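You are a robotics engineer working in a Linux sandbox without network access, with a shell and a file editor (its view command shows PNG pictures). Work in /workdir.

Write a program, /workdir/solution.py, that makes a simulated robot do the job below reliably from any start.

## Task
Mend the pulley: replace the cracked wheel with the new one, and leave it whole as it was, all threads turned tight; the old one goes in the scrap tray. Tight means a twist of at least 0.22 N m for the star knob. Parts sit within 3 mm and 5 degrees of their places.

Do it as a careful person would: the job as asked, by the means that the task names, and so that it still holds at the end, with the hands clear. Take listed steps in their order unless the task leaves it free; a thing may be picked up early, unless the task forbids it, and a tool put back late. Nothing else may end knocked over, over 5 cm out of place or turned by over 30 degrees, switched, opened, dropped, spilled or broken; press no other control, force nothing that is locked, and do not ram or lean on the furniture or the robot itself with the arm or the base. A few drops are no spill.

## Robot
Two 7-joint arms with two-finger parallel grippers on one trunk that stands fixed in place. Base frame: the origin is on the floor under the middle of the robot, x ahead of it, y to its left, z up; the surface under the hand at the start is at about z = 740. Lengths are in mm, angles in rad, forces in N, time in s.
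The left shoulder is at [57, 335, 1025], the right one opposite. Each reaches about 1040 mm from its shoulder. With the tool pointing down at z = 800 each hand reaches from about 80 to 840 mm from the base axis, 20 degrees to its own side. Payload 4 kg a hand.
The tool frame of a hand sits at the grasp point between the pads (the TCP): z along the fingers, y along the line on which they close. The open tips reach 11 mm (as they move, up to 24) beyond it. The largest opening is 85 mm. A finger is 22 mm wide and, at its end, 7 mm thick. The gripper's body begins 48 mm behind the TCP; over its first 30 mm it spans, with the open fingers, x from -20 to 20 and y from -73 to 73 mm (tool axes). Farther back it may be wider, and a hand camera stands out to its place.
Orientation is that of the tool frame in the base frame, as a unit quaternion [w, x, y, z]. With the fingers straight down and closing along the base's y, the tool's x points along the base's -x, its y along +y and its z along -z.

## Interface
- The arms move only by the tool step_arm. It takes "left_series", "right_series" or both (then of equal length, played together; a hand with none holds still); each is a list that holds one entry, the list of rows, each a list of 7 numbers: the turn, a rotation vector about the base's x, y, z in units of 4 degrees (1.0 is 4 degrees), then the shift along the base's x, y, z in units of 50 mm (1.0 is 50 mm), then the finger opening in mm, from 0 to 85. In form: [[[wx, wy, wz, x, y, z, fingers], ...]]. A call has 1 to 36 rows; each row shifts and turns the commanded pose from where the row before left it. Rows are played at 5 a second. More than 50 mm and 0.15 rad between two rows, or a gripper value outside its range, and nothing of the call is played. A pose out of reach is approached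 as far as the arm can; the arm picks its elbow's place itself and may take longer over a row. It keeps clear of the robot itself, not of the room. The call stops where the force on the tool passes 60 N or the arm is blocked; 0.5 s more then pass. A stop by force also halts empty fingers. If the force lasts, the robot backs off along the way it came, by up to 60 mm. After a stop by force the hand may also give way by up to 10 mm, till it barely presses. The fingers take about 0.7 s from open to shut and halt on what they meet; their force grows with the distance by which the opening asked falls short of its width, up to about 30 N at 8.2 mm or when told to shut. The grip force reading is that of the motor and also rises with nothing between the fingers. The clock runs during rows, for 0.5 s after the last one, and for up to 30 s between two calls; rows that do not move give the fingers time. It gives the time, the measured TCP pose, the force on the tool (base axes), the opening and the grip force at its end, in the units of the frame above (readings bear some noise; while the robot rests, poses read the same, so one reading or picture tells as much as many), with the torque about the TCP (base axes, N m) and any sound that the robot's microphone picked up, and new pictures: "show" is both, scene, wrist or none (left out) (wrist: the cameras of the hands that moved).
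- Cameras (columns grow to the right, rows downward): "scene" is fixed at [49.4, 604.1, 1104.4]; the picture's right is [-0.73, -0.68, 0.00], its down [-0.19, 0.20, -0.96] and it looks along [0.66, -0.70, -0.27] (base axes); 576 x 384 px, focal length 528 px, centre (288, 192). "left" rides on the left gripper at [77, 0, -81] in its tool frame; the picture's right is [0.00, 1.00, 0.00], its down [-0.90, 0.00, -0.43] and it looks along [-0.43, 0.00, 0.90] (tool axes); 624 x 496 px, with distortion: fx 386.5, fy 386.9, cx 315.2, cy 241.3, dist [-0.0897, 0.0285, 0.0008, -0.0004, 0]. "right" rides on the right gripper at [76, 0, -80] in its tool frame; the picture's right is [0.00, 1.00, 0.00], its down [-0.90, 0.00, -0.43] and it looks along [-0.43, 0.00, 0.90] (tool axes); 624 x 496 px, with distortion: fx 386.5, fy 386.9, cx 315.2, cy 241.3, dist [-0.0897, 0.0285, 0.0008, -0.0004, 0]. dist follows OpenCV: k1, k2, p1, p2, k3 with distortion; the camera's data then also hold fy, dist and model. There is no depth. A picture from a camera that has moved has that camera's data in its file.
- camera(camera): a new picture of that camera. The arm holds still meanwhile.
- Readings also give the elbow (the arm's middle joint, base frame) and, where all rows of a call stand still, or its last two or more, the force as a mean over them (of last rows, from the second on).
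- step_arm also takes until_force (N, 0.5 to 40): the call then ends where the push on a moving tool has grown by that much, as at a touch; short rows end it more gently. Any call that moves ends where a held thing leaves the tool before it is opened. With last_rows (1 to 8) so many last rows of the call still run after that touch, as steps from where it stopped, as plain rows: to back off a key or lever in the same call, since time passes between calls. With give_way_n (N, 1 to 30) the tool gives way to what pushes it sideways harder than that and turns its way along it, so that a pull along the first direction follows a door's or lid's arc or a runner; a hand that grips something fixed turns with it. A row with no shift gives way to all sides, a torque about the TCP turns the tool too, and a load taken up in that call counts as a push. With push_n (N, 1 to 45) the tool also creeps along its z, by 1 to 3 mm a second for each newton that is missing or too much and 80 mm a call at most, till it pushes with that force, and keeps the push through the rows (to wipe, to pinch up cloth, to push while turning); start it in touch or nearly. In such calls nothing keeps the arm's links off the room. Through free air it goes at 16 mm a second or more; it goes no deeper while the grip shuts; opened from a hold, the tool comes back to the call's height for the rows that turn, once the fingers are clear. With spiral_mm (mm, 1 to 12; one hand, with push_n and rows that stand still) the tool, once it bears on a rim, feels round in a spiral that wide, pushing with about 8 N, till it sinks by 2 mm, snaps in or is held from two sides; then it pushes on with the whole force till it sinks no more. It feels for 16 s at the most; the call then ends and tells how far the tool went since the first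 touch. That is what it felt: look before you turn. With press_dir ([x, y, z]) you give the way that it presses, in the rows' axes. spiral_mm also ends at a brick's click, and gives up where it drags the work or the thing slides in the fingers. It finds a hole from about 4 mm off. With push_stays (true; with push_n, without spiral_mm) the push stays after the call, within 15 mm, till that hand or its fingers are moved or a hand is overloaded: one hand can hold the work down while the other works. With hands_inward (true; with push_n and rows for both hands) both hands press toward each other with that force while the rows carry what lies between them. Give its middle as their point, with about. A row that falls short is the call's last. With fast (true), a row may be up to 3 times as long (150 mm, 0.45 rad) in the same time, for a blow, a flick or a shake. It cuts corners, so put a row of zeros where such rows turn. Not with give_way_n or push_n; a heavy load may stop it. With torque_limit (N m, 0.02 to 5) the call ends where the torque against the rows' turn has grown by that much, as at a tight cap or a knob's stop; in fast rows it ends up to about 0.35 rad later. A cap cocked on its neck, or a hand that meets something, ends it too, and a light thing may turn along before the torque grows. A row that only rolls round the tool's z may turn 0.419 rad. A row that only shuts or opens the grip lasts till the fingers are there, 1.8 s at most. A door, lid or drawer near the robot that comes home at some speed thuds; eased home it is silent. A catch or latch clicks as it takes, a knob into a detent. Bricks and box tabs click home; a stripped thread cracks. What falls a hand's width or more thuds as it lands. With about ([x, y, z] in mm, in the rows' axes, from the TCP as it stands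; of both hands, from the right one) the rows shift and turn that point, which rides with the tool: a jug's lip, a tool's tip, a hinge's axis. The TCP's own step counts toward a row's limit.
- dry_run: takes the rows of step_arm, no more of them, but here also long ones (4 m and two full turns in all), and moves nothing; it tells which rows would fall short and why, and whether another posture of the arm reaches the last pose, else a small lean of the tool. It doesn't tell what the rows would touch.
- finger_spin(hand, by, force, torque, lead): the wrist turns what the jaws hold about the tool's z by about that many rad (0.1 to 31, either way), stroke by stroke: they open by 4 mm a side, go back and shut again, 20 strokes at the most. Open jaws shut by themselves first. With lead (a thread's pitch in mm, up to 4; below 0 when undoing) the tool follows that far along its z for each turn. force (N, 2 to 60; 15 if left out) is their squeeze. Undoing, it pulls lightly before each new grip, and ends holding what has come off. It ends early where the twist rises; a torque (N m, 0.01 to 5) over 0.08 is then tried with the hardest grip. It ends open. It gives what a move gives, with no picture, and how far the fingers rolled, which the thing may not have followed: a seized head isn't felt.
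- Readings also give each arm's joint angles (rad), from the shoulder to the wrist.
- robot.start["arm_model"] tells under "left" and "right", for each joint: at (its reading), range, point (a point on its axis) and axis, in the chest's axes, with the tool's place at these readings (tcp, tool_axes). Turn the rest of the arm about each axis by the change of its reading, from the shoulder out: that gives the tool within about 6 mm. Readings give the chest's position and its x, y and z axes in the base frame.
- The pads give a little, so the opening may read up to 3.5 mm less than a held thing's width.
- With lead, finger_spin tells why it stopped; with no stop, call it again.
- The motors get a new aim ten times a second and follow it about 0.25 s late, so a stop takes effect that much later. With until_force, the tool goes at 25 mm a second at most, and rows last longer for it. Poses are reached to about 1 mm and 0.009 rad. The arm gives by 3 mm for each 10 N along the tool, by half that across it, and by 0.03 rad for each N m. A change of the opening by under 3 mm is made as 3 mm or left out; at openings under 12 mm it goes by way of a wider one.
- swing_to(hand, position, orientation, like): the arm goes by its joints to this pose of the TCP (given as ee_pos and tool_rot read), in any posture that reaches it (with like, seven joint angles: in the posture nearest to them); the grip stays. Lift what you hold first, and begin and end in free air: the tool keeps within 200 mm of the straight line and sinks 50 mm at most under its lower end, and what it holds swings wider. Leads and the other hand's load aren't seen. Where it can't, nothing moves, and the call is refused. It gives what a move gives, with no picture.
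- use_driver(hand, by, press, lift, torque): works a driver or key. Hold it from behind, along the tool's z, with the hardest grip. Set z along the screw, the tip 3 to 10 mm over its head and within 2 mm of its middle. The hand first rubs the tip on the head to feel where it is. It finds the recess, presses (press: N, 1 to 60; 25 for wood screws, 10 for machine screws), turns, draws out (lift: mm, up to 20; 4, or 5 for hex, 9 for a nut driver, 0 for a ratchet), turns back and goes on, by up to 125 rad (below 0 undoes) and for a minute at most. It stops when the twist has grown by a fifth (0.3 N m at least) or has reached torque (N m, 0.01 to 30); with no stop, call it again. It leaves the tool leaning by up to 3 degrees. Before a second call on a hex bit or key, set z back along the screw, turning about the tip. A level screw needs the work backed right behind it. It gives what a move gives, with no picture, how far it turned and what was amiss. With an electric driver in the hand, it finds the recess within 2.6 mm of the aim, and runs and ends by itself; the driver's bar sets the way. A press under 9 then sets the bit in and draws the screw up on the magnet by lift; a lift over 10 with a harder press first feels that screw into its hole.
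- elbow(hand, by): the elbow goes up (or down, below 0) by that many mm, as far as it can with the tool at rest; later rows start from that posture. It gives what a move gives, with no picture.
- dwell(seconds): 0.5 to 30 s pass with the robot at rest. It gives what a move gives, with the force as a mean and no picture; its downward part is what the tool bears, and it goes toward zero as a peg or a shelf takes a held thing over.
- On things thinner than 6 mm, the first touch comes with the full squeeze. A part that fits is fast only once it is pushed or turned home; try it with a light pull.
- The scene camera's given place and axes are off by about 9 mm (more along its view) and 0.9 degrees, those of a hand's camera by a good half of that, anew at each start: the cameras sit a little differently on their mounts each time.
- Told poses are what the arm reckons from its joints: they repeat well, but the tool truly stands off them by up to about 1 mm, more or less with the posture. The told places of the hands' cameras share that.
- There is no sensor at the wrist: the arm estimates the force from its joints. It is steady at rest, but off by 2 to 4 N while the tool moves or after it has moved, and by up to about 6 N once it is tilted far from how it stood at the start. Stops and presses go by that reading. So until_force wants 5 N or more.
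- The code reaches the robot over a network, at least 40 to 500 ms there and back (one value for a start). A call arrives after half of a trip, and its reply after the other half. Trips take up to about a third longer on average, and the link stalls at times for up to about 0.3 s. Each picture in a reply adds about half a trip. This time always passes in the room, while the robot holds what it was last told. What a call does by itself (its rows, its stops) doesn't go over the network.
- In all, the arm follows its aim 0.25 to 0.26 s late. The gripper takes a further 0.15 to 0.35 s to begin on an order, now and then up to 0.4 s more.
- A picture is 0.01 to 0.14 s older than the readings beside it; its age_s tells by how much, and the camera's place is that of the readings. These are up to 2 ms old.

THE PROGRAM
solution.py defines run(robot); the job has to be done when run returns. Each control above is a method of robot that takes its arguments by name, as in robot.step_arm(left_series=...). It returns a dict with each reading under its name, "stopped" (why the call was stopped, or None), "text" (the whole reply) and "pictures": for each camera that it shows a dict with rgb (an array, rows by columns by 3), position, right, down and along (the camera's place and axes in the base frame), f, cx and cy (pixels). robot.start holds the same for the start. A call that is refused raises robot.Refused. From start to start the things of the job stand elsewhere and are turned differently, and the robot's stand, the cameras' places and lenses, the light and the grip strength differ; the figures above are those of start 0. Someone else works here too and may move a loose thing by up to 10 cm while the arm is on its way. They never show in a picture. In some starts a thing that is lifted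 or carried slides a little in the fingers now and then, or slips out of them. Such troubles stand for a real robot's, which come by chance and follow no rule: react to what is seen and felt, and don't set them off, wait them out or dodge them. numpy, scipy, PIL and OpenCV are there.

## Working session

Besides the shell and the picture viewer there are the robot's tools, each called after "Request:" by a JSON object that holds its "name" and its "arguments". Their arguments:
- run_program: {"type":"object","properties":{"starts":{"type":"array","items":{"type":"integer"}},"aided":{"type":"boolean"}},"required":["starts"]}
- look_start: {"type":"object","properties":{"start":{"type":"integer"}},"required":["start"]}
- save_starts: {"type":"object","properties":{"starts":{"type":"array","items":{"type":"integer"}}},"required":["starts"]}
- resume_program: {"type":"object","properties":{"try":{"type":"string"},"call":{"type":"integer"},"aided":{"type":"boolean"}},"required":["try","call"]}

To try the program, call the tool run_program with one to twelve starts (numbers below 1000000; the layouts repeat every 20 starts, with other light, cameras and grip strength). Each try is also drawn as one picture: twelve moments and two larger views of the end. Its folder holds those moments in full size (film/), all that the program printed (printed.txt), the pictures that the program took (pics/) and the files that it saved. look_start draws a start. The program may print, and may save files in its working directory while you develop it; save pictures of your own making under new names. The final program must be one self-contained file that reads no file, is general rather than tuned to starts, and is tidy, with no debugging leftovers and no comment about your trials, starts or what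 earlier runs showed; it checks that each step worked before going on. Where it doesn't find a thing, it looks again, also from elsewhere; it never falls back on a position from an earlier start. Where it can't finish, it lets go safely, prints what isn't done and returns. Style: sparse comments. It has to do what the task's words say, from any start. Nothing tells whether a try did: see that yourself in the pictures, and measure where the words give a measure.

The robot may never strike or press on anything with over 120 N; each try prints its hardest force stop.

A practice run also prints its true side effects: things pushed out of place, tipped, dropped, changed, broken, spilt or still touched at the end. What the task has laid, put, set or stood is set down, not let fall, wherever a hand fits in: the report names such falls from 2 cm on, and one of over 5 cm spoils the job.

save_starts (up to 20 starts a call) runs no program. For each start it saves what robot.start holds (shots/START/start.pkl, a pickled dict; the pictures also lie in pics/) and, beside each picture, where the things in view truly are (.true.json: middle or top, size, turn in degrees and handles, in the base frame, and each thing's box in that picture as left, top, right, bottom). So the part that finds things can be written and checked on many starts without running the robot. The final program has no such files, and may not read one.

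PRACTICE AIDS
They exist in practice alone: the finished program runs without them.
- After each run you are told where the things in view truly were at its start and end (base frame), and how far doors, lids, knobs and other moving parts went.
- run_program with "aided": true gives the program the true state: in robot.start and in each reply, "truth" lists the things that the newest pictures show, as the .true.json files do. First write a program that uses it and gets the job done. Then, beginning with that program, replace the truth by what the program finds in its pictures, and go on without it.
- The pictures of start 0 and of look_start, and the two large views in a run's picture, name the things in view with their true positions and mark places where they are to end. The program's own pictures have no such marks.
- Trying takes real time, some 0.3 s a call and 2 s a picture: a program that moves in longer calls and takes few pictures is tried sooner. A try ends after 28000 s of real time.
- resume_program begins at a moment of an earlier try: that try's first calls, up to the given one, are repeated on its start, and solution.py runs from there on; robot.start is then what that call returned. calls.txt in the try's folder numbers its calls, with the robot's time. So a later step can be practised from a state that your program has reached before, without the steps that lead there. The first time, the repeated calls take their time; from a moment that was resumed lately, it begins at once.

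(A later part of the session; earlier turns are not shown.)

```bash
cd /workdir && cat src/a_geom.py src/f_plan.py && cat dev_drop.py dev_log.py dev_l.py
```

```text
"""Mend the pulley: strip it down to the cracked wheel, swap that for the new one, and build it up again."""
from collections import namedtuple
from functools import cached_property, lru_cache
from itertools import islice, product
from operator import itemgetter

import cv2
import numpy as np
from scipy import ndimage
from scipy.optimize import least_squares
from scipy.spatial.transform import Rotation

TABLE = 740.0
UP = np.array([0.0, 0.0, 1.0])
first = itemgetter(0)


class Trouble(Exception):
    """An attempt failed; another may work."""


class Defeat(Exception):
    """The job cannot go on."""


# ---------------------------------------------------------------- poses

def turn(vector):
    return cv2.Rodrigues(np.asarray(vector, float))[0]


def turn_vector(matrix):
    return Rotation.from_matrix(matrix).as_rotvec()


def about_z(degrees):
    return turn(UP * np.radians(degrees))


def pose(position=(0, 0, 0), rotation=np.eye(3)):
    result = np.eye(4)
    result[:3, :3], result[:3, 3] = rotation, position
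    return result


def inverse(frame):
    return pose(-frame[:3, :3].T @ frame[:3, 3], frame[:3, :3].T)


def apply(frame, points):
    return np.asarray(points, float) @ frame[:3, :3].T + frame[:3, 3]


def nudge(six):
    return pose(six[:3], turn(np.radians(six[3:6])))


def heading(vector):
    return np.degrees(np.arctan2(vector[1], vector[0]))


def tilt(frame):
    return np.degrees(np.arccos(np.clip(frame[2, 2], -1, 1)))


def unit(vectors):
    return vectors / (np.linalg.norm(vectors, axis=-1, keepdims=True) + 1e-9)


def circle(count):
    angles = np.arange(count) * 2 * np.pi / count
    return np.c_[np.cos(angles), np.sin(angles), np.zeros(count)]


def apart(a, b):
    return np.linalg.norm(np.asarray(a)[..., :2] - np.asarray(b)[..., :2], axis=-1)


def shifted(frame, shift):
    return pose(frame[:3, 3] + shift, frame[:3, :3])


# ---------------------------------------------------------------- shapes

class Slab:
    """A rounded rectangle or a star, extruded from z0 to z1, with round holes given as (x, radius)."""

    def __init__(self, a, b, corner, z0, z1, frame=np.eye(4), holes=(), lobes=0, step=2.5, drawn=True, solid=True):
        self.half, self.corner, self.z0, self.z1 = np.array([a, b], float), corner, z0, z1
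        self.frame, self.back = frame, inverse(frame)
        self.holes, self.lobes, self.step, self.drawn, self.solid = holes, lobes, step, drawn, solid
        self.rim, self.normals = self._outline()

    def flat_distance(self, xy):
        q = np.abs(xy) - (self.half - self.corner)
        outside = np.hypot(np.maximum(q[..., 0], 0), np.maximum(q[..., 1], 0))
        distance = outside + np.minimum(np.maximum(q[..., 0], q[..., 1]), 0) - self.corner
        if self.lobes:
            distance = distance + self.lobes * (1 - np.cos(6 * np.arctan2(xy[..., 1], xy[..., 0])))
        return distance

    def _outline(self):
        angles = np.linspace(0, 2 * np.pi, 2001)
        rays = np.c_[np.cos(angles), np.sin(angles)] * self.half
        scale = np.ones(len(rays))
        for k in range(1, 18):
            scale -= np.sign(self.flat_distance(rays * scale[:, None])) / 2 ** k
        dense = rays * scale[:, None]
        run = np.r_[0, np.cumsum(np.linalg.norm(np.diff(dense, axis=0), axis=1))]
        picks = np.searchsorted(run, np.linspace(0, run[-1], max(12, int(run[-1] / self.step)), endpoint=False))
        along = unit(dense[picks + 1] - dense[picks])
        return dense[picks], np.c_[along[:, 1], -along[:, 0]]

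    def distance(self, points):
        local = apply(self.back, points)
        flat = self.flat_distance(local[..., :2])
        if not self.solid:
            flat = np.abs(flat + 2) - 2
        high = np.maximum(self.z0 - local[..., 2], local[..., 2] - self.z1)
        return np.hypot(np.maximum(flat, 0), np.maximum(high, 0)) + np.minimum(np.maximum(flat, high), 0)

    def hides(self, points, eye):
        start = apply(self.back, points)
        ray = apply(self.back, eye) - start + 1e-9
        low = (np.r_[-self.half, self.z0 + 0.3] - start) / ray
        high = (np.r_[self.half, self.z1 - 0.3] - start) / ray
        near, far = np.maximum(np.minimum(low, high).max(1), 0), np.minimum(np.maximum(low, high).min(1), 1)
        hit = far > near
        if hit.any():
            inside = start[hit, :2] + ray[hit, :2] * np.linspace(near[hit], far[hit], 7)[..., None]
            hit[hit] = (self.flat_distance(inside) < -0.4).any(0)
        return hit

    def edges(self, eye):
        """Points and tangents of the outline as seen from the eye."""
        eye = apply(self.back, eye)
        facing = ((eye[:2] - self.rim) * self.normals).sum(1) > 0
        tangents = np.c_[-self.normals[:, 1], self.normals[:, 0], np.zeros(len(facing))]
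        points, ways = [], []
        for z, cap_seen in ((self.z0, eye[2] < self.z0), (self.z1, eye[2] > self.z1)):
            keep = facing != cap_seen
            points.append(np.c_[self.rim[keep], np.full(keep.sum(), z)])
            ways.append(tangents[keep])
            for x, radius in self.holes if cap_seen else ():
                spokes = circle(16 + int(radius / 2))
                points.append(radius * spokes + (x, 0, z))
                ways.append(np.cross(UP, spokes))
        heights = np.arange(self.z0 + self.step, self.z1 - 1, self.step)
        for xy in self.rim[facing != np.roll(facing, 1)]:
            points.append(np.c_[np.tile(xy, (len(heights), 1)), heights])
            ways.append(np.tile(UP, (len(heights), 1)))
        return apply(self.frame, np.vstack(points)), np.vstack(ways) @ self.frame[:3, :3].T

    def hull(self):
        rims = [np.c_[self.rim, np.full(len(self.rim), z)] for z in (self.z0, self.z1)]
        return apply(self.frame, np.vstack(rims))

    def core(self):
        """Points just inside the rim, which show the slab's colour from any side."""
        inner = (self.rim * (1 - np.minimum(4 / self.half, 0.3)))[::3]
        return apply(self.frame, np.c_[inner, np.full(len(inner), (self.z0 + self.z1) / 2)])


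def disc(radius, z0, z1, x=0.0, **options):
    return Slab(radius, radius, radius, z0, z1, pose((x, 0, 0)), **options)


STUD = 58.0
STUD_HOLES = [(-STUD, 5.4), (STUD, 5.4)]
SHAPES = {
    'nest': [Slab(28.4, 38, 1, 0, 5, pose((side * 98, 0, 0)), step=4) for side in (-1, 1)],
    'frame': [Slab(112.5, 25, 25, 0, 4, step=5)] + [disc(r, z0, z1, side * STUD) for side in (-1, 1)
                                                   for r, z0, z1 in ((12, 4, 8), (7, 8, 50), (5, 50, 78))],
    'wheel': [disc(45, 0, 3, step=4), disc(37, 3, 17.5, drawn=False), disc(45, 17.5, 21, holes=[(0, 35)], step=4),
              disc(15, 19, 31.5, holes=[(0, 7.4), (0, 12)])],
    'ring': [disc(12.7, 0, 9, holes=[(0, 7.3)], step=2)],
    'plate': [Slab(112.5, 25, 25, 0, 4, holes=STUD_HOLES, step=4), Slab(22, 7, 1, 4, 12, step=4)],
    'spacer': [disc(11.9, 0, 9, holes=[(0, 5.25)], step=2)],
    'hanger': [Slab(73, 15, 15, 0, 4, holes=STUD_HOLES, step=3),
               Slab(18.5, 18.5, 18.5, -4, 4, pose((0, 0, 23), turn((np.pi / 2, 0, 0))), holes=[(0, 8.5)]),
               Slab(20.5, 4, 1, 4, 23, drawn=False)],
    'knob': [disc(10, 0, 10.5, holes=[(0, 5.2)]), disc(17.7, 10.5, 22.1, lobes=2, step=2)],
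    'tray': [Slab(115, 65, 10, 0, 4, step=8, drawn=False), Slab(117.5, 67.5, 12, 0, 34.5, step=6, solid=False),
             Slab(115, 65, 10, 34, 34.5, step=8, solid=False)],
}


class Part:
    """A thing of the job, with its pose as last seen: origin in the middle of its foot, z up its axis."""

    def __init__(self, name, kind, tint, seat=(0, 0)):
        self.name, self.kind, self.tint = name, kind, tint
        self.seat = pose((seat[0], 0, seat[1]))
        self.pose, self.mounted, self.lost, self.decoys = None, False, True, []
        self.slabs = SHAPES[kind]
        self.hull = np.vstack([slab.hull() for slab in self.slabs])
        self.core = np.vstack([slab.core() for slab in self.slabs])
        self.length, self.width, self.height = self.hull.max(0)
        self.size = np.linalg.norm(self.hull - UP * self.height / 2, axis=1).max()
        self.round = self.length < 1.5 * self.width
        self.rolls = (0, -20, 20) if kind == 'knob' else (0,)

    @property
    def at(self):
        return self.pose[:3, 3]

    @property
    def middle(self):
        return apply(self.pose, UP * self.height / 2)

    @property
    def points(self):
        return apply(self.pose, self.hull)

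    def edges(self, eye):
        pieces = [slab.edges(apply(inverse(self.pose), eye)) for slab in self.slabs if slab.drawn]
        points, tangents = np.vstack([p for p, _ in pieces]), np.vstack([t for _, t in pieces])
        keep = ~self.hides(apply(self.pose, points), eye)
        return points[keep], tangents[keep]

    def hides(self, points, eye):
        rays, way = unit(points - eye), self.middle - eye
        if not (way @ way - (rays @ way) ** 2 < self.size ** 2).any():
            return np.zeros(len(points), bool)
        back = inverse(self.pose)
        points, eye = apply(back, points), apply(back, eye)
        return np.any([slab.hides(points, eye) for slab in self.slabs if slab.solid], axis=0)

    def distance(self, points):
        local = apply(inverse(self.pose), points)
        return np.min([slab.distance(local) for slab in self.slabs], axis=0)


def tip_reach(opening):
    """How far the fingertips stand beyond the TCP."""
    return np.interp(opening, [0, 10, 24, 32, 40, 50, 60, 85], [23.4, 23.8, 23.4, 22.8, 22, 20.5, 18.3, 10.8])


def finger_boxes(opening):
    """Lower and upper corners, in the tool frame, of boxes that cover the fingers."""
    tip, inner = tip_reach(opening), opening / 2
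    one = [((-11, inner, tip - 38), (11, inner + 7.5, tip)),
           ((-11, inner + 5, tip - 40), (11, inner + 14, tip - 12)),
           ((-19, inner, -60), (19, inner + 24, tip - 38)),
           ((-19, inner, -80), (19, max(inner + 32, 62), tip - 52))]
    boxes = [(np.array(low, float), np.array(high, float)) for low, high in one]
    return boxes + [(np.array([a[0], -b[1], a[2]]), np.array([b[0], -a[1], b[2]])) for a, b in boxes]


def box_points(low, high, step):
    axes = [np.linspace(a, b, int((b - a) / step) + 2) for a, b in zip(low, high)]
    points = np.stack(np.meshgrid(*axes), -1).reshape(-1, 3)
    return points[((points == low) | (points == high)).any(1)]


# ---------------------------------------------------------------- choosing grips

# Height of the grip on the part, its width, how far the fingertips pass it, and its turns about the part's axis.
ANY = range(0, 360, 15)
GRIPS = {'knob': [(17, 34.5, 8.6, ANY)], 'wheel': [(27, 29.5, 4.5, ANY)], 'ring': [(4.5, 25, 2.9, ANY)],
         'spacer': [(4.5, 23.5, 2.9, ANY)], 'plate': [(8, 14, 2.6, (0, 180))],
         'hanger': [(23, 8, 14, (0, 180)), (21, 38, 4, (90, 270))]}
Plan = namedtuple('Plan', 'arm width start end goal final')


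def lean_of(tool):
    return 180 - tilt(tool)


class Planner:
    """Finds an arm and a grip that can take a part from where it lies to a goal."""

    def __init__(self, bench, arms, part):
        self.bench, self.arms, self.part = bench, arms, part
        self.relief = bench.relief(2, part)

    def effort(self, arm, tool):
        stretch = arm.stretch(shifted(tool, UP * max(20, STUD_TOP + 45 - tool[2, 3])))
        lean, wound = lean_of(tool), arm.wound(tool)
        if stretch > FULL_STRETCH or lean > 58 or abs(wound) > WRIST_TURN - max(lean - 25, 0) or arm.hemmed_in(tool):
            return np.inf
        crowded = max(0, 40 - self.bench.room(apply(tool, (105, 0, -80)))) / 8 + 6 * max(tool[0, 0] - 0.2, 0)
        return lean + max(stretch - 690, 0) / 8 + crowded + abs(wound) / 100

    def gap(self, tool, width):
        """How far the hand, shut and open, stays above everything else."""
        points = apply(tool, np.vstack([hand_points(round(width)), hand_points(round(width + 14))]))
        return (points[:, 2] - self.relief(points)).min()

    @cached_property
    def grips(self):
        part, options = self.part, []
        upright = tilt(part.pose) < 3
        for rank, arm in enumerate(self.arms):
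            zero = heading(part.pose[:3, :3].T @ (-arm.tool[:3, 0] if upright else UP)) if part.round else 0
            for height, width, depth, spins in GRIPS[part.kind][:1 if upright else None]:
                for spin, pitch in product(spins, range(-30, 31, 3) if upright else range(-180, 180, 6)):
                    grip = pose(UP * height, about_z(zero + spin) @ DOWN @ turn((0, np.radians(pitch), 0)))
                    tool = part.pose @ grip @ pose(UP * (depth - tip_reach(width)))
                    if abs(tool[2, 1]) < 0.6 and tool[2, 2] < -0.5:
                        cost = self.effort(arm, tool) + abs(pitch) / 2 + 100 * abs(tool[2, 1]) + 2.5 * rank
                        options.append((cost + abs(arm.wound(tool) - arm.wound(arm.tool)) / 90, arm, width, tool))
        return sorted((option for option in options if np.isfinite(option[0])), key=first)

    def cleared(self, tool, width):
        """The grip, raised a little if the fingertips need it; None if there is no room for the hand."""
        gap = self.gap(tool, width)
        for rise in np.arange(0, 2.1 + 11 * np.sin(np.radians(lean_of(tool)))):
            raised = shifted(tool, UP * rise)
            if gap + rise > 0.7 and self.part.distance(apply(raised, hand_points(round(width + 8)))).min() > 1:
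                return raised
        return None

    def ending(self, arm, width, start, goal, slack=0.0):
        """The easiest pose of the hand that brings the part, gripped at start, to the goal."""
        grip, ends = inverse(self.part.pose) @ start, []
        if self.part.round:
            goal = goal @ pose(rotation=about_z(-heading(grip[:, 1])))
        flips = (0, 180) if tilt(goal) > 3 else (0,)
        for spin, flip in product(ANY if self.part.round or slack > 5 else (0,), flips):
            turned = pose(goal[:3, 3], about_z(spin) @ goal[:3, :3] @ about_z(flip))
            end = turned @ grip
            ends.append((self.effort(arm, end) + abs(arm.wound(end) - arm.wound(start)) / 90, end, turned))
        for cost, end, turned in sorted(ends, key=first):
            if np.isfinite(cost):
                rise = max(0, 0.3 - self.gap(end, width))
                if rise <= slack:
                    return shifted(end, UP * rise), shifted(turned, UP * rise)
        return None

    def plan(self, goal, final, slack=0.0):
        ranked = []
        for cost, arm, width, tool in self.grips:
            lean = abs(lean_of(inverse(self.part.pose) @ tool) - tilt(goal))
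            if lean < (13 if final else 56):
                over = hand_pose((*goal[:2, 3], STUD_TOP + 45), 0)
                if arm.stretch(over) < FULL_STRETCH + 5 * lean and not arm.hemmed_in(over):
                    ranked.append((cost + lean ** 2 / 40 + max(arm.stretch(over) - 690, 0) / 8, arm, width, tool))
        for _, arm, width, tool in sorted(ranked, key=first)[:60]:
            start = self.cleared(tool, width)
            ending = None if start is None else self.ending(arm, width, start, goal, slack)
            if ending:
                return Plan(arm, width, start, *ending, final)
        return None

    def aside(self):
        """A plan that sets the part on a free place, as nearly upright as one grip can bring it."""
        part, now = self.part, tilt(self.part.pose)
        leans = [0] + [lean for lean in (20, 47, 65, 90, 105) if lean < now - 20]
        for slack, lean in list(product((3, 10), leans)) + [(10, now)]:
            attitude = resting(part, lean, heading(self.bench.frame.pose[:, 0]))
            for spot in islice(self.bench.spots(part, attitude), 4 if now > 20 else None):
                plan = self.plan(spot, False, slack)
                if plan:
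                    return plan
        return None



_rng = {}
_dropped = {}
def _hook(robot, name, k):
    job = DEV['job']; arm = job.arms[0]
    if 'r' not in _rng: _rng['r'] = np.random.default_rng(int(np.asarray(robot.start['pictures']['left']['rgb'], np.int64).sum()))
    rng = _rng['r']; key = arm.side + '_series'
    if name == 'step_arm' and arm.load and list(k) == [key] and len(k[key][0]) >= 5:
        tag = (id(arm.load), job.bench.new.mounted); n = _dropped.get(tag, 0); _dropped[tag] = n + 1
        if rng.random() < (P_DROP.get(arm.load.kind, 0.5) if n == 0 else 0.1):
            rows = [list(r) for r in k[key][0]]; at = int(rng.integers(0, len(rows) - 1))
            for r in rows[at:]: r[6] = arm.width + 10
            _say('FORCED DROP', _fmt(arm.load), at, len(rows))
            r = robot.step_arm(**{key: [rows[:at + 5]]})
            r = dict(robot.step_arm(**{key: [[[0, 0, 0, 0, 0, 0, rows[-1][6]]] * 2]}))
            r['stopped'] = 'the held thing left the tool'
            return r
    return getattr(robot, name)(**k)
P_DROP = dict(knob=0.7, hanger=0.7, spacer=0.4, ring=0.5, plate=0.5, wheel=0.6)
DEV['hook'] = _hook


# ======================= development only
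import sys, time, pickle, traceback
np.set_printoptions(precision=2, suppress=True, linewidth=250)
DEV = dict(t0=time.time(), n=0, call=0, depth=0, truth={}, job=None, t=0, quiet=0)
def _fmt(v):
    if isinstance(v, Part): return f'<{v.name}{"" if not v.seat[0,3] else "A" if v.seat[0,3]>0 else "B"}>'
    if isinstance(v, Arm): return v.side
    if isinstance(v, Plan): return f'plan({v.arm.side} {_fmt(v.start)} w{v.arm.wound(v.start):.0f} -> {_fmt(v.end)} w{v.arm.wound(v.end):.0f} {v.final})'
    if isinstance(v, np.ndarray) and v.shape == (4, 4):
        return f'[{v[0,3]:.1f} {v[1,3]:.1f} {v[2,3]:.1f} h{heading(v[:,0]):.1f} t{tilt(v):.1f}]'
    if isinstance(v, Shot): return f'#{getattr(v,"n","s")}'
    if isinstance(v, (list, tuple)): return '(' + ','.join(_fmt(x) for x in v) + ')'
    if isinstance(v, float): return f'{v:.2f}'
    if callable(v): return v.__name__
    return str(v)
def _say(*a): print(f'{DEV["call"]:4d} {DEV["t"]:6.1f} ' + ' ' * DEV['depth'] + ' '.join(map(str, a)))
_NAMES = {'new wheel': 'wheel', 'sound wheel': 'wheel', 'frame': 'pulley frame'}
def _true(part):
    ts = DEV['truth'].get(_NAMES.get(part.name, part.name))
    if not ts or part.pose is None: return ''
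    mid = apply(part.pose, UP * {'knob': 12, 'frame': 39.5, 'hanger': 21}.get(part.kind, part.height / 2))
    t = min(ts, key=lambda t: np.linalg.norm(mid - t['centre']))
    return f'TRUE {t["centre"]} h{t["yaw"]} t{t["tilt"]} err {np.round(mid - t["centre"], 1)}'
def _wrap(cls, name, enter=False, show=None):
    f = getattr(cls, name)
    def g(self, *a, **k):
        head = f'{name}({", ".join(_fmt(x) for x in a)})'
        if enter: _say(head, f'rt {time.time()-DEV["t0"]:.0f} cpu {time.process_time():.0f}')
        DEV['depth'] += 1
        try: r = f(self, *a, **k)
        finally: DEV['depth'] -= 1
        if not enter or r is not None or show: _say(head if not enter else name, '=', _fmt(r), show(self, *a) if show else '')
        return r
    g.__name__ = name
    setattr(cls, name, g)
_pp = lambda self, part, *a: _fmt(part.pose) + ' ' + _true(part)
for _n in 'bring undo_knob check_scrap put_on_knob look_about sweep withdraw spin wring thread_on lay_down pick'.split(): _wrap(Job, _n, True)
_wrap(Job, 'plan'); _wrap(Bench, 'spot', True, _pp); _wrap(Bench, 'measure', show=_pp)
_wrap(Job, 'find_pulley', show=lambda s: _pp(s, s.bench.frame))
_wrap(Bench, 'measure_pulley', show=lambda s, *a: _pp(s, s.frame))
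_wrap(Bench, 'calibrate', show=lambda s, m, *a: str(m) + _pp(s, s.frame))
_wrap(Job, 'inspect_load', show=lambda s, arm: f'held {arm.held[:3,3]} ax {np.degrees(arm.held[:2,2])} ' + _pp(s, arm.load))
_wrap(Arm, 'feel', show=lambda s, *a: _fmt(s.tool))
_audit = Bench.audit
def _audit2(self, shots):
    before = self.scene; _audit(self, shots)
    for p in before:
        if p.lost: _say('AUDIT lost', _fmt(p), _fmt(shots), _pp(self, p))
Bench.audit = _audit2
_look = Arm.look
def _look2(self):
    shot = _look(self); shot.n = DEV['n']; DEV['n'] += 1
    pic = dict(DEV['pic'][self.side]); png = cv2.imencode('.png', np.asarray(pic.pop('rgb')))[1]
    parts = [(p.name, p.kind, p.tint, p.pose, p.mounted, p.lost) for p in DEV['job'].bench.parts]
    pickle.dump(dict(pic=pic, png=png, p=self.tool[:3, 3], R=self.tool[:3, :3], width=self.width, mount=self.mount.copy(), side=self.side,
                     parts=parts, truth=sum(DEV['truth'].values(), []), load=self.load and DEV['job'].bench.parts.index(self.load)), open(f's{shot.n:03d}.pkl', 'wb'))
    return shot
Arm.look = _look2
_init = Job.__init__
def _init2(self, robot): DEV['job'] = self; _init(self, robot)
Job.__init__ = _init2
class _Robot:
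    def __init__(s, robot): s.r = robot; s.start = robot.start; s.Refused = robot.Refused; s.raw = open('raw.txt', 'w', buffering=1)
    def __getattr__(s, name):
        def f(**k):
            if 'hook' in DEV: 
                r = DEV['hook'](s.r, name, k)
            else: r = getattr(s.r, name)(**k)
            DEV['call'] += 1; DEV['t'] = r.get('time', DEV['t'])
            if r.get('pictures'): DEV['pic'] = r['pictures']
            t = r.get('truth')
            if t:
                DEV['truth'] = {}
                for x in (t['things'] if isinstance(t, dict) else t):
                    if 'centre' in x: DEV['truth'].setdefault(x['name'], []).append(x)
            if name == 'step_arm':
                side = 'left' if 'left_series' in k else 'right'
                opts = {a: b for a, b in k.items() if 'series' not in a}
                print(DEV['call'], r['time'], side, len(k[side + '_series'][0]), opts, r[side + '_ee_pos'], 'f', r[side + '_wrist_force'], 'tq', r[side + '_wrist_torque'],
                      'w', r[side + '_gripper_width'], r[side + '_grasp_force'], 'q', r[side + '_joint angles'], 'el', r[side + '_elbow'], (r['stopped'] or '')[:90], file=s.raw)
                extra = [l for l in r['text'].split('\n') if not l.startswith(('left', 'right', 'chest', 'time', 'stops so')) and 'as much as was asked' not in l]
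                if extra: _say('  |', ' | '.join(extra)[:260])
            return r
        return f
_run = run
def run(robot):
    out = sys.stdout; sys.stdout = open('log.txt', 'w', buffering=1)
    try: _run(_Robot(robot))
    except Exception: traceback.print_exc(file=sys.stdout); print('CRASH', file=out)
    _say('END', f'rt {time.time()-DEV["t0"]:.0f} cpu {time.process_time():.0f}')
    sys.stdout = out
    print(''.join(l for l in open('log.txt') if not l[:4].strip().isdigit())[-200:])
import sys,re
# usage: dev_l.py log from to [regex-to-keep]
a,b=int(sys.argv[2]),int(sys.argv[3]); keep=sys.argv[4] if len(sys.argv)>4 else '.'
n=0;inspot=False
for l in open(f'/workdir/runs/{sys.argv[1]}/log.txt'):
    if l[:4].strip().isdigit(): n=int(l[:4]); l=l[:5]+l[12:].lstrip()
    if ' spot(' in l: inspot=True; sc=[]; continue
    if inspot and 'measure(' in l: sc.append(re.search(r'= (\S+)',l)[1]); continue
    if 'spot =' in l: inspot=False; l=l.rstrip()+' scores '+','.join(sorted(sc)[::-1][:6])+'\n'
    if a<=n<=b and re.search(keep,l):
        l=re.sub(r' rt \d+ cpu \d+','',l); l=re.sub(r'\.0\b','',l); l=re.sub(r' +',' ',l).replace(', ',',').replace('measure','m').replace('; the commanded pose is now the measured one','')
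        l=re.sub(r'feel\(\[(\S+) (\S+) (\S+) [^]]*\](,\d+)?\) = (\S+) \[(\S+) (\S+) (\S+) .*',lambda m:'feel z%s short %s at z%s dxy %.1f %.1f'%(m[3],m[5],m[8],float(m[6])-float(m[1]),float(m[7])-float(m[2])),l)
        print(l.rstrip()[:200])
```

```bash
cd /workdir && cat src/b_see.py src/c_find.py src/d_arm.py
```

```text
# ---------------------------------------------------------------- measuring in pictures

class Shot:
    """A picture from a hand's camera. mount holds the measured error of that camera's told pose."""

    def __init__(self, picture, mount, tool, opening):
        self.told = pose(picture['position'], np.column_stack([picture[k] for k in ('right', 'down', 'along')]))
        self.mount, self.tool, self.opening = mount, tool, opening
        self.focal = np.array([picture['f'], picture.get('fy', picture['f'])])
        self.centre = np.array([picture['cx'], picture['cy']])
        self.lens = np.asarray(picture.get('dist', np.zeros(5)), float)
        smooth = cv2.GaussianBlur(np.asarray(picture['rgb'], np.float32), (0, 0), 0.8)
        self.colour = smooth / table_colour(smooth)

    @property
    def camera(self):
        return self.told @ nudge(self.mount)

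    def project(self, points):
        local = apply(inverse(self.camera), points)
        depth = np.maximum(local[..., 2], 1.0)
        x, y = np.clip(local[..., 0] / depth, -1.3, 1.3), np.clip(local[..., 1] / depth, -1.3, 1.3)
        k1, k2, p1, p2, k3 = self.lens
        r2 = np.minimum(x * x + y * y, 1.7)
        gain = 1 + r2 * (k1 + r2 * (k2 + r2 * k3))
        bent = np.stack([x * gain + 2 * p1 * x * y + p2 * (r2 + 2 * x * x),
                         y * gain + 2 * p2 * x * y + p1 * (r2 + 2 * y * y)], -1)
        return bent * self.focal + self.centre

    def shows(self, points, blockers=()):
        """Which points lie in the picture, behind neither a finger nor one of the given parts."""
        pixels, eye = self.project(points), self.camera[:3, 3]
        seen = ((pixels > 4) & (pixels < np.array(self.colour.shape[1::-1]) - 5)).all(-1)
        start = apply(inverse(self.tool), points)
        ray = apply(inverse(self.tool), eye) - start + 1e-9
        for low, high in finger_boxes(self.opening):
            a, b = (low - 1 - start) / ray, (high + 1 - start) / ray
            seen &= np.maximum(np.minimum(a, b).max(-1), 0) > np.minimum(np.maximum(a, b).min(-1), 1)
        for part in blockers:
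            if seen.any():
                seen[seen] = ~part.hides(points[seen], eye)
        return seen

    @cached_property
    def window(self):
        """1 at the pixels that look past the fingers."""
        mask = np.zeros(self.colour.shape[:2], np.uint8)
        mask[1:-1, 1:-1] = 1
        for low, high in finger_boxes(self.opening):
            outline = self.project(apply(self.tool, box_points(low - 1.5, high + 1.5, 12)))
            cv2.fillConvexPoly(mask, cv2.convexHull(outline.astype(np.int32)), 0)
        return cv2.erode(mask, np.ones((7, 7))).astype(np.float32)


def sample(image, pixels):
    grid = pixels[None] if pixels.ndim == 2 else pixels
    values = cv2.remap(image, np.ascontiguousarray(grid, np.float32), None, cv2.INTER_LINEAR,
                       borderMode=cv2.BORDER_REPLICATE)
    return values[0] if pixels.ndim == 2 else values


def table_colour(image):
    """The commonest bright, nearly grey colour."""
    pixels = image[::4, ::4].reshape(-1, 3) + 1
    greyness = pixels.min(1) / pixels.max(1)
    pixels = pixels[greyness >= min(0.6, np.median(greyness))]
    light = pixels.sum(1)
    return np.median(pixels[light > 0.7 * np.percentile(light, 90)], axis=0)


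def likeness(colours, tint):
    """From 0 to 1: how well colours, taken relative to the table's, fit a tint."""
    red, green, blue = np.moveaxis(colours + 0.03, -1, 0)
    if tint == 'red':
        return np.interp(red / green, [1.15, 1.45], [0, 1]) * np.interp(blue / green, [0.6, 0.8], [0, 1])
    if tint == 'yellow':
        return np.interp(blue / green, [0.68, 0.88], [1, 0]) * np.interp(red / green, [1.4, 1.7], [1, 0])
    grey = np.interp(red / green, [1.15, 1.4], [1, 0]) * np.interp(blue / green, [0.6, 0.8], [0, 1])
    return grey * (np.interp(green, [0.5, 0.7], [1, 0]) if tint == 'dark' else np.interp(green, [0.35, 0.55], [0, 1]))


def visible_edges(part, shot, scene):
    points, tangents = part.edges(shot.camera[:3, 3])
    keep = shot.shows(apply(part.pose, points), [other for other in scene if other is not part])
    return points[keep], tangents[keep]


def nearest_edges(shot, frame, points, tangents, reach):
    """For each model point: the likeliest edge in the picture, its normal, its weight and how far off it lies."""
    pixels = shot.project(apply(frame, points))
    along = unit(shot.project(apply(frame, points + 0.2 * tangents)) - pixels)
    across = np.c_[along[:, 1], -along[:, 0]]
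    offsets = np.arange(-reach - 1.5, reach + 1.6, 0.5)
    line = pixels[:, None] + offsets[None, :, None] * across[:, None]
    lines = [sample(shot.colour, line + k * along[:, None]) for k in (-1.3, 0, 1.3)]
    colour = np.mean(lines, axis=0)
    slope = np.linalg.norm(colour[:, 4:] - colour[:, :-4], axis=-1)
    askew = np.linalg.norm(ndimage.uniform_filter1d(lines[2] - lines[0], 5, axis=1), axis=-1)[:, 3:-3]
    before, middle, after, offsets = slope[:, :-2], slope[:, 1:-1], slope[:, 2:], offsets[3:-3]
    contrast = middle / (colour[:, 3:-3].mean(-1) + 0.15)
    strength = ((middle >= before) & (middle > after)) * contrast ** 2 / (contrast ** 2 + 0.09 ** 2)
    strength /= 1 + (2 * askew / (middle + 1e-6)) ** 4
    best = np.argmax(strength * contrast ** 0.3 * np.exp(-(offsets / reach) ** 2), axis=1)
    pick = np.arange(len(best)), best
    curve = np.minimum(before[pick] - 2 * middle[pick] + after[pick], -1e-6)
    miss = offsets[best] + 0.5 * np.clip(0.5 * (before[pick] - after[pick]) / curve, -0.5, 0.5)
    return pixels + miss[:, None] * across, across, strength[pick], miss


def adjust(parts, shots, scene, arrange, spread, reaches):
    """Fit the parts' edges to the pictures. arrange(numbers) moves the parts; spread says how freely."""
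    free = np.diag(np.asarray(spread, float))[np.flatnonzero(spread)]
    numbers = np.zeros(len(free))
    for reach in reaches:
        arrange(numbers @ free)
        matches = []
        for shot in shots:
            for part in parts:
                points, tangents = visible_edges(part, shot, scene)
                if len(points):
                    matches.append((shot, part, points) + nearest_edges(shot, part.pose, points, tangents, reach))
        if not matches:
            break

        def misses(trial):
            arrange(trial @ free)
            return np.concatenate([((shot.project(apply(part.pose, points)) - found) * across).sum(1)
                                   for shot, part, points, found, across, _, _ in matches])

        trust = np.concatenate([match[5] for match in matches])
        error = misses(numbers)
        slope = np.column_stack([(misses(numbers + 0.002 * axis) - error) / 0.002 for axis in np.eye(len(free))])
        step = np.zeros(len(free))
        for scale in np.geomspace(reach / 2, max(0.5, reach / 8), 6):
            weight = trust / (1 + ((error + slope @ step) / scale) ** 2)
            step = -np.linalg.solve(slope.T @ (slope * weight[:, None]) + np.eye(len(free)),
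                                    slope.T @ (weight * error) + numbers)
        numbers = numbers + step
    arrange(numbers @ free)


def refine(parts, shots, scene, spread, reaches=(8, 5, 3), axes=np.eye(3)):
    """Move the parts, as one body, to where the pictures show them."""
    pivot = pose(parts[0].middle, axes)
    rest = [inverse(pivot) @ part.pose for part in parts]

    def arrange(numbers):
        for part, place in zip(parts, rest):
            part.pose = pivot @ nudge(numbers) @ place

    adjust(parts, shots, scene, arrange, spread, reaches)


def support(part, shots, scene):
    """From 0 to 1: how well the pictures bear out the part's outline and colour."""
    outline, colour = [], []
    for shot in shots:
        points, tangents = visible_edges(part, shot, scene)
        if len(points):
            _, _, weight, miss = nearest_edges(shot, part.pose, points, tangents, 3)
            outline.extend(weight * np.exp(-(miss / 1.3) ** 2))
        core = apply(part.pose, part.core)
        core = core[shot.shows(core, [other for other in scene if other is not part])]
        if len(core):
            colour.extend(likeness(sample(shot.colour, shot.project(core)), part.tint))
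    return np.sum(outline) / max(len(outline), 25) * min(1, np.mean(colour or [0]) / 0.7)


# ---------------------------------------------------------------- searching in pictures

class Survey:
    """Edges and colour of the pictures, laid on level planes over a patch of the table."""
    LAYER = 3.0

    def __init__(self, shots, tint, centre, radius, cell):
        self.shots, self.tint, self.cell = shots, tint, cell
        line = np.arange(-radius, radius + cell, cell)
        self.grid = np.stack(np.meshgrid(line + centre[0], line + centre[1], [0.0], indexing='ij'), -1)[:, :, 0]
        self.layers = {}

    def layer(self, z):
        """Edge strength with doubled direction, as complex numbers, and likeness to the tint."""
        level = round(z / self.LAYER)
        if level not in self.layers:
            edge, like, count = 0, 0, 0
            for shot in self.shots:
                pixels = shot.project(self.grid + UP * level * self.LAYER)
                seen, colour = sample(shot.window, pixels), sample(shot.colour, pixels)
                dx, dy = np.gradient(np.log(colour + 0.15), axis=(0, 1))
                tensor = ((dx + 1j * dy) ** 2).sum(-1)
                edge += seen * tensor / (np.abs(tensor) + 0.06 ** 2)
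                like += seen * likeness(colour, self.tint).astype(np.float32)
                count += seen
            count = np.maximum(count, 1)
            self.layers[level] = ndimage.gaussian_filter(edge / count, 0.7), like / count
        return self.layers[level]

    def gather(self, channel, points, weights):
        size = len(self.grid)
        total = np.zeros((size, size), np.float32)
        for (x, y, z), weight in zip(points, weights):
            i, j = round(x / self.cell), round(y / self.cell)
            source = self.layer(z)[channel][max(i, 0):size + min(i, 0), max(j, 0):size + min(j, 0)]
            total[max(-i, 0):size + min(-i, 0), max(-j, 0):size + min(-j, 0)] += (source * weight).real
        return total / len(points)

    def candidates(self, part, attitudes, count, taken=()):
        """The likeliest poses of the part. attitudes are poses over the origin; taken are parts in the way."""
        model, found = Part(part.name, part.kind, part.tint), []
        for model.pose in attitudes:
            points, tangents = model.edges(UP * 1e5)
            thin = slice(None, None, 1 + len(points) // 90)
            way = tangents[thin] @ model.pose[:3, :3].T
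            score = self.gather(0, apply(model.pose, points[thin]), np.complex64(-(way[:, 0] - 1j * way[:, 1]) ** 2))
            core = apply(model.pose, model.core[::1 + len(model.core) // 24])
            score *= self.gather(1, core, [1] * len(core))
            peaks = np.argwhere((score == cv2.dilate(score, np.ones((11, 11)))) & (score > 0.08))
            for i, j in peaks[np.argsort(-score[tuple(peaks.T)])[:8]]:
                found.append((score[i, j], shifted(model.pose, self.grid[i, j])))
        chosen = []
        for _, frame in sorted(found, key=lambda pair: -pair[0]):
            core = apply(frame, part.core)
            if any(np.abs(frame - other)[:3, 2:].max(0) @ (15, 1) < 6 for other in chosen):
                continue
            if not any((other.distance(core) < 0).mean() > 0.2 for other in taken):
                chosen.append(frame)
            if len(chosen) == count:
                break
        return chosen


def resting(part, lean, spin, floor=TABLE, roll=0):
    """The pose, over the origin, of the part rolled about its axis, leaning about x and turned about the vertical."""
    rotation = about_z(spin) @ turn((np.radians(lean), 0, 0)) @ about_z(roll)
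    return pose(UP * (floor - (part.hull @ rotation[2]).min()), rotation)


def attitudes(part, lean, floor=TABLE):
    period = 360 if lean % 180 else 1 if part.round else 180
    return [resting(part, lean, spin, floor, roll)
            for spin, roll in product(np.arange(0, period, min(15, 300 / part.length)), part.rolls)]


# ---------------------------------------------------------------- arms

DOWN = np.diag([-1.0, 1.0, -1.0])
HAND_LENGTH = 309.5
FULL_STRETCH = 731.0
WRIST_TURN = 155.0


def hand_pose(position, yaw, lean=(0, 0, 0)):
    return pose(position, turn(lean) @ about_z(yaw) @ DOWN)


def yaw_and_lean(tool):
    lean = unit(np.cross(-UP, tool[:3, 2])) * np.arccos(np.clip(-tool[2, 2], -1, 1))
    return heading(turn(-lean) @ -tool[:3, 0]), lean


@lru_cache(maxsize=None)
def hand_points(opening):
    """Points, in the tool frame, on the fingers, the gripper's body and the camera."""
    fingers = [box_points(low, high, 5 if high[2] > 0 else 9) for low, high in finger_boxes(opening)]
    body = box_points((-42, -42, -200), (42, 42, -78), 20)
    camera = box_points((40, -26, -125), (102, 26, -62), 12)
    return np.vstack(fingers + [body, camera])


def still(opening):
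    return [0, 0, 0, 0, 0, 0, opening]


class Arm:
    def __init__(self, robot, side):
        self.robot, self.side = robot, side
        self.sign = 1 if side == 'left' else -1
        self.shoulder = np.add(robot.start['chest position'], (60, 330 * self.sign, 0))
        self.home = self.shoulder + (350, 20 * self.sign, 20)
        self.mount = np.zeros(6)
        self.load = self.held = self.held_width = None
        self.read(robot.start)
        self.aim, self.opening = self.tool, min(self.width, 85)

    def read(self, reply):
        w, x, y, z = reply[self.side + '_tool_rot']
        self.tool = pose(reply[self.side + '_ee_pos'], Rotation.from_quat([x, y, z, w]).as_matrix())
        self.width = reply[self.side + '_gripper_width']
        self.twist = reply[self.side + '_wrist_torque'][2]
        self.joints = reply[self.side + '_joint angles']

    def easy_yaw(self, position):
        """The hand's yaw there with the last joint in the middle of its range."""
        return heading(position[:3] - self.shoulder) + 180

    def wound(self, tool):
        """How far the wrist is turned from the middle of its range."""
        return (yaw_and_lean(tool)[0] - self.easy_yaw(tool[:, 3]) + 180) % 360 - 180

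    def stretch(self, tool):
        return np.linalg.norm(tool[:3, 3] - HAND_LENGTH * tool[:3, 2] - self.shoulder)

    def hemmed_in(self, tool):
        """Whether the other hand, waiting at its home, is in the way."""
        return apart(apply(tool, [(0, 0, -150), (0, 0, -HAND_LENGTH)]), self.home * (1, -1, 1)).min() < 190

    def stance(self, position, wound):
        """A pose at that place, leaning outward no more than it takes to reach it."""
        position = np.asarray(position, float)
        axis = unit(np.cross(position - self.shoulder, UP))
        for angle in np.radians(np.arange(0, 50, 0.5)):
            tool = hand_pose(position, self.easy_yaw(position) + wound, axis * angle)
            if self.stretch(tool) < FULL_STRETCH - 7:
                return tool
        return self.stance(position - 30 * unit(position - self.shoulder) * (1, 1, 0), wound)

    def path(self, goal, via=None, step=20):
        """Poses from here to the goal that keep the wrist inside its range."""
        (yaw, lean), start, end = yaw_and_lean(self.aim), self.aim[:3, 3], goal[:3, 3]
        felt = self.easy_yaw(start) - self.sign * np.degrees(self.joints[6])
        yaw += 360 * round((felt - yaw) / 360)
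        swing, tip = self.easy_yaw(end) + self.wound(goal) - yaw, yaw_and_lean(goal)[1] - lean
        corners = np.array([start, end if via is None else via, end])
        run = np.r_[0, np.cumsum(np.linalg.norm(np.diff(corners, axis=0), axis=1) + 1e-6)]
        count = 1 + int(max(run[-1] / step, (np.radians(abs(swing)) + np.linalg.norm(tip)) / 0.135))
        return [hand_pose([np.interp(t * run[-1], run, line) for line in corners.T], yaw + t * swing, lean + t * tip)
                for t in np.linspace(0, 1, count + 1)]

    def rows_through(self, poses, step):
        rows = []
        for a, b in zip([self.aim] + poses, poses):
            spin, shift = turn_vector(b[:3, :3] @ a[:3, :3].T), b[:3, 3] - a[:3, 3]
            count = 1 + int(max(np.linalg.norm(shift) / step, np.linalg.norm(spin) / 0.145))
            rows += [[*np.degrees(spin) / 4 / count, *shift / 50 / count, self.opening]] * count
        return rows

    def play(self, rows, **options):
        """Play the rows; tell why they were stopped, if they were."""
        stopped = None
        while rows and not stopped:
            batch, rows = np.array(rows[:36], float), rows[36:]
            try:
                reply = self.robot.step_arm(**{self.side + '_series': [batch.tolist()]}, **options)
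            except self.robot.Refused as refusal:
                raise Trouble(f'a move was refused: {refusal}')
            self.read(reply)
            stopped, self.opening = reply['stopped'], batch[-1, 6]
            for row in batch:
                self.aim = pose(self.aim[:3, 3] + 50 * row[3:6], turn(np.radians(4 * row[:3])) @ self.aim[:3, :3])
            if stopped and 'line' in stopped:
                way = unit(batch[:, 3:6].sum(0))
                self.aim = shifted(self.aim, way * (way @ (self.tool - self.aim)[:3, 3]))
            if stopped and 'line' not in stopped or self.off(self.aim) > 4:
                self.aim = self.tool
            self.check_load(stopped or '')
        return stopped

    def check_load(self, stopped=''):
        part = self.load
        if part:
            part.pose = self.tool @ self.held
            if self.width < 0.6 * self.held_width or 'left the tool' in stopped:
                self.load, part.lost = None, True
                raise Trouble(f'the {part.name} slipped out of the fingers')

    def off(self, goal):
        """How far the hand is from that pose, a degree counting as two millimetres."""
        error = inverse(goal) @ self.tool
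        return max(np.linalg.norm(error[:3, 3]), 2 * np.degrees(np.linalg.norm(turn_vector(error[:3, :3]))))

    def follow(self, poses, step=30):
        """Move through free air."""
        for leg in (poses, poses[-1:], poses[-1:]):
            stopped = self.play(self.rows_through(leg, step))
            if stopped:
                raise Trouble(f'the {self.side} arm was stopped: {stopped}')
            error = inverse(self.aim) @ self.tool
            self.aim = self.aim @ pose(0.35 * error[:3, 3], turn(0.35 * turn_vector(error[:3, :3])))
            if self.off(poses[-1]) < 2.2:
                return
        raise Trouble(f'the {self.side} arm did not get there')

    def feel(self, goal, step=4, force=7):
        """Move straight and gently; tell how far short of the goal a touch stopped the hand."""
        short = np.inf
        for _ in range(4):
            if not self.play(self.rows_through([goal], step), until_force=force):
                return 0
            before, short = short, np.linalg.norm((goal - self.tool)[:3, 3])
            if before - short < 1.2:
                break
        return short

    def fingers(self, opening):
        self.play([still(opening)])

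    def let_go(self):
        self.load = None
        self.fingers(min(self.width + 14, 85))

    def roll_rows(self, degrees, opening, rise=0.0):
        count = 1 + int(abs(degrees) / 23.5)
        return [[*-self.aim[:3, 2] * degrees / 4 / count, 0, 0, rise / 50 / count, opening]] * count

    def rest(self):
        self.read(self.robot.dwell(seconds=0.5))
        self.check_load()

    def look(self):
        self.rest()
        picture = self.robot.camera(camera=self.side)['pictures'][self.side]
        return Shot(picture, self.mount, self.tool, self.width)
```

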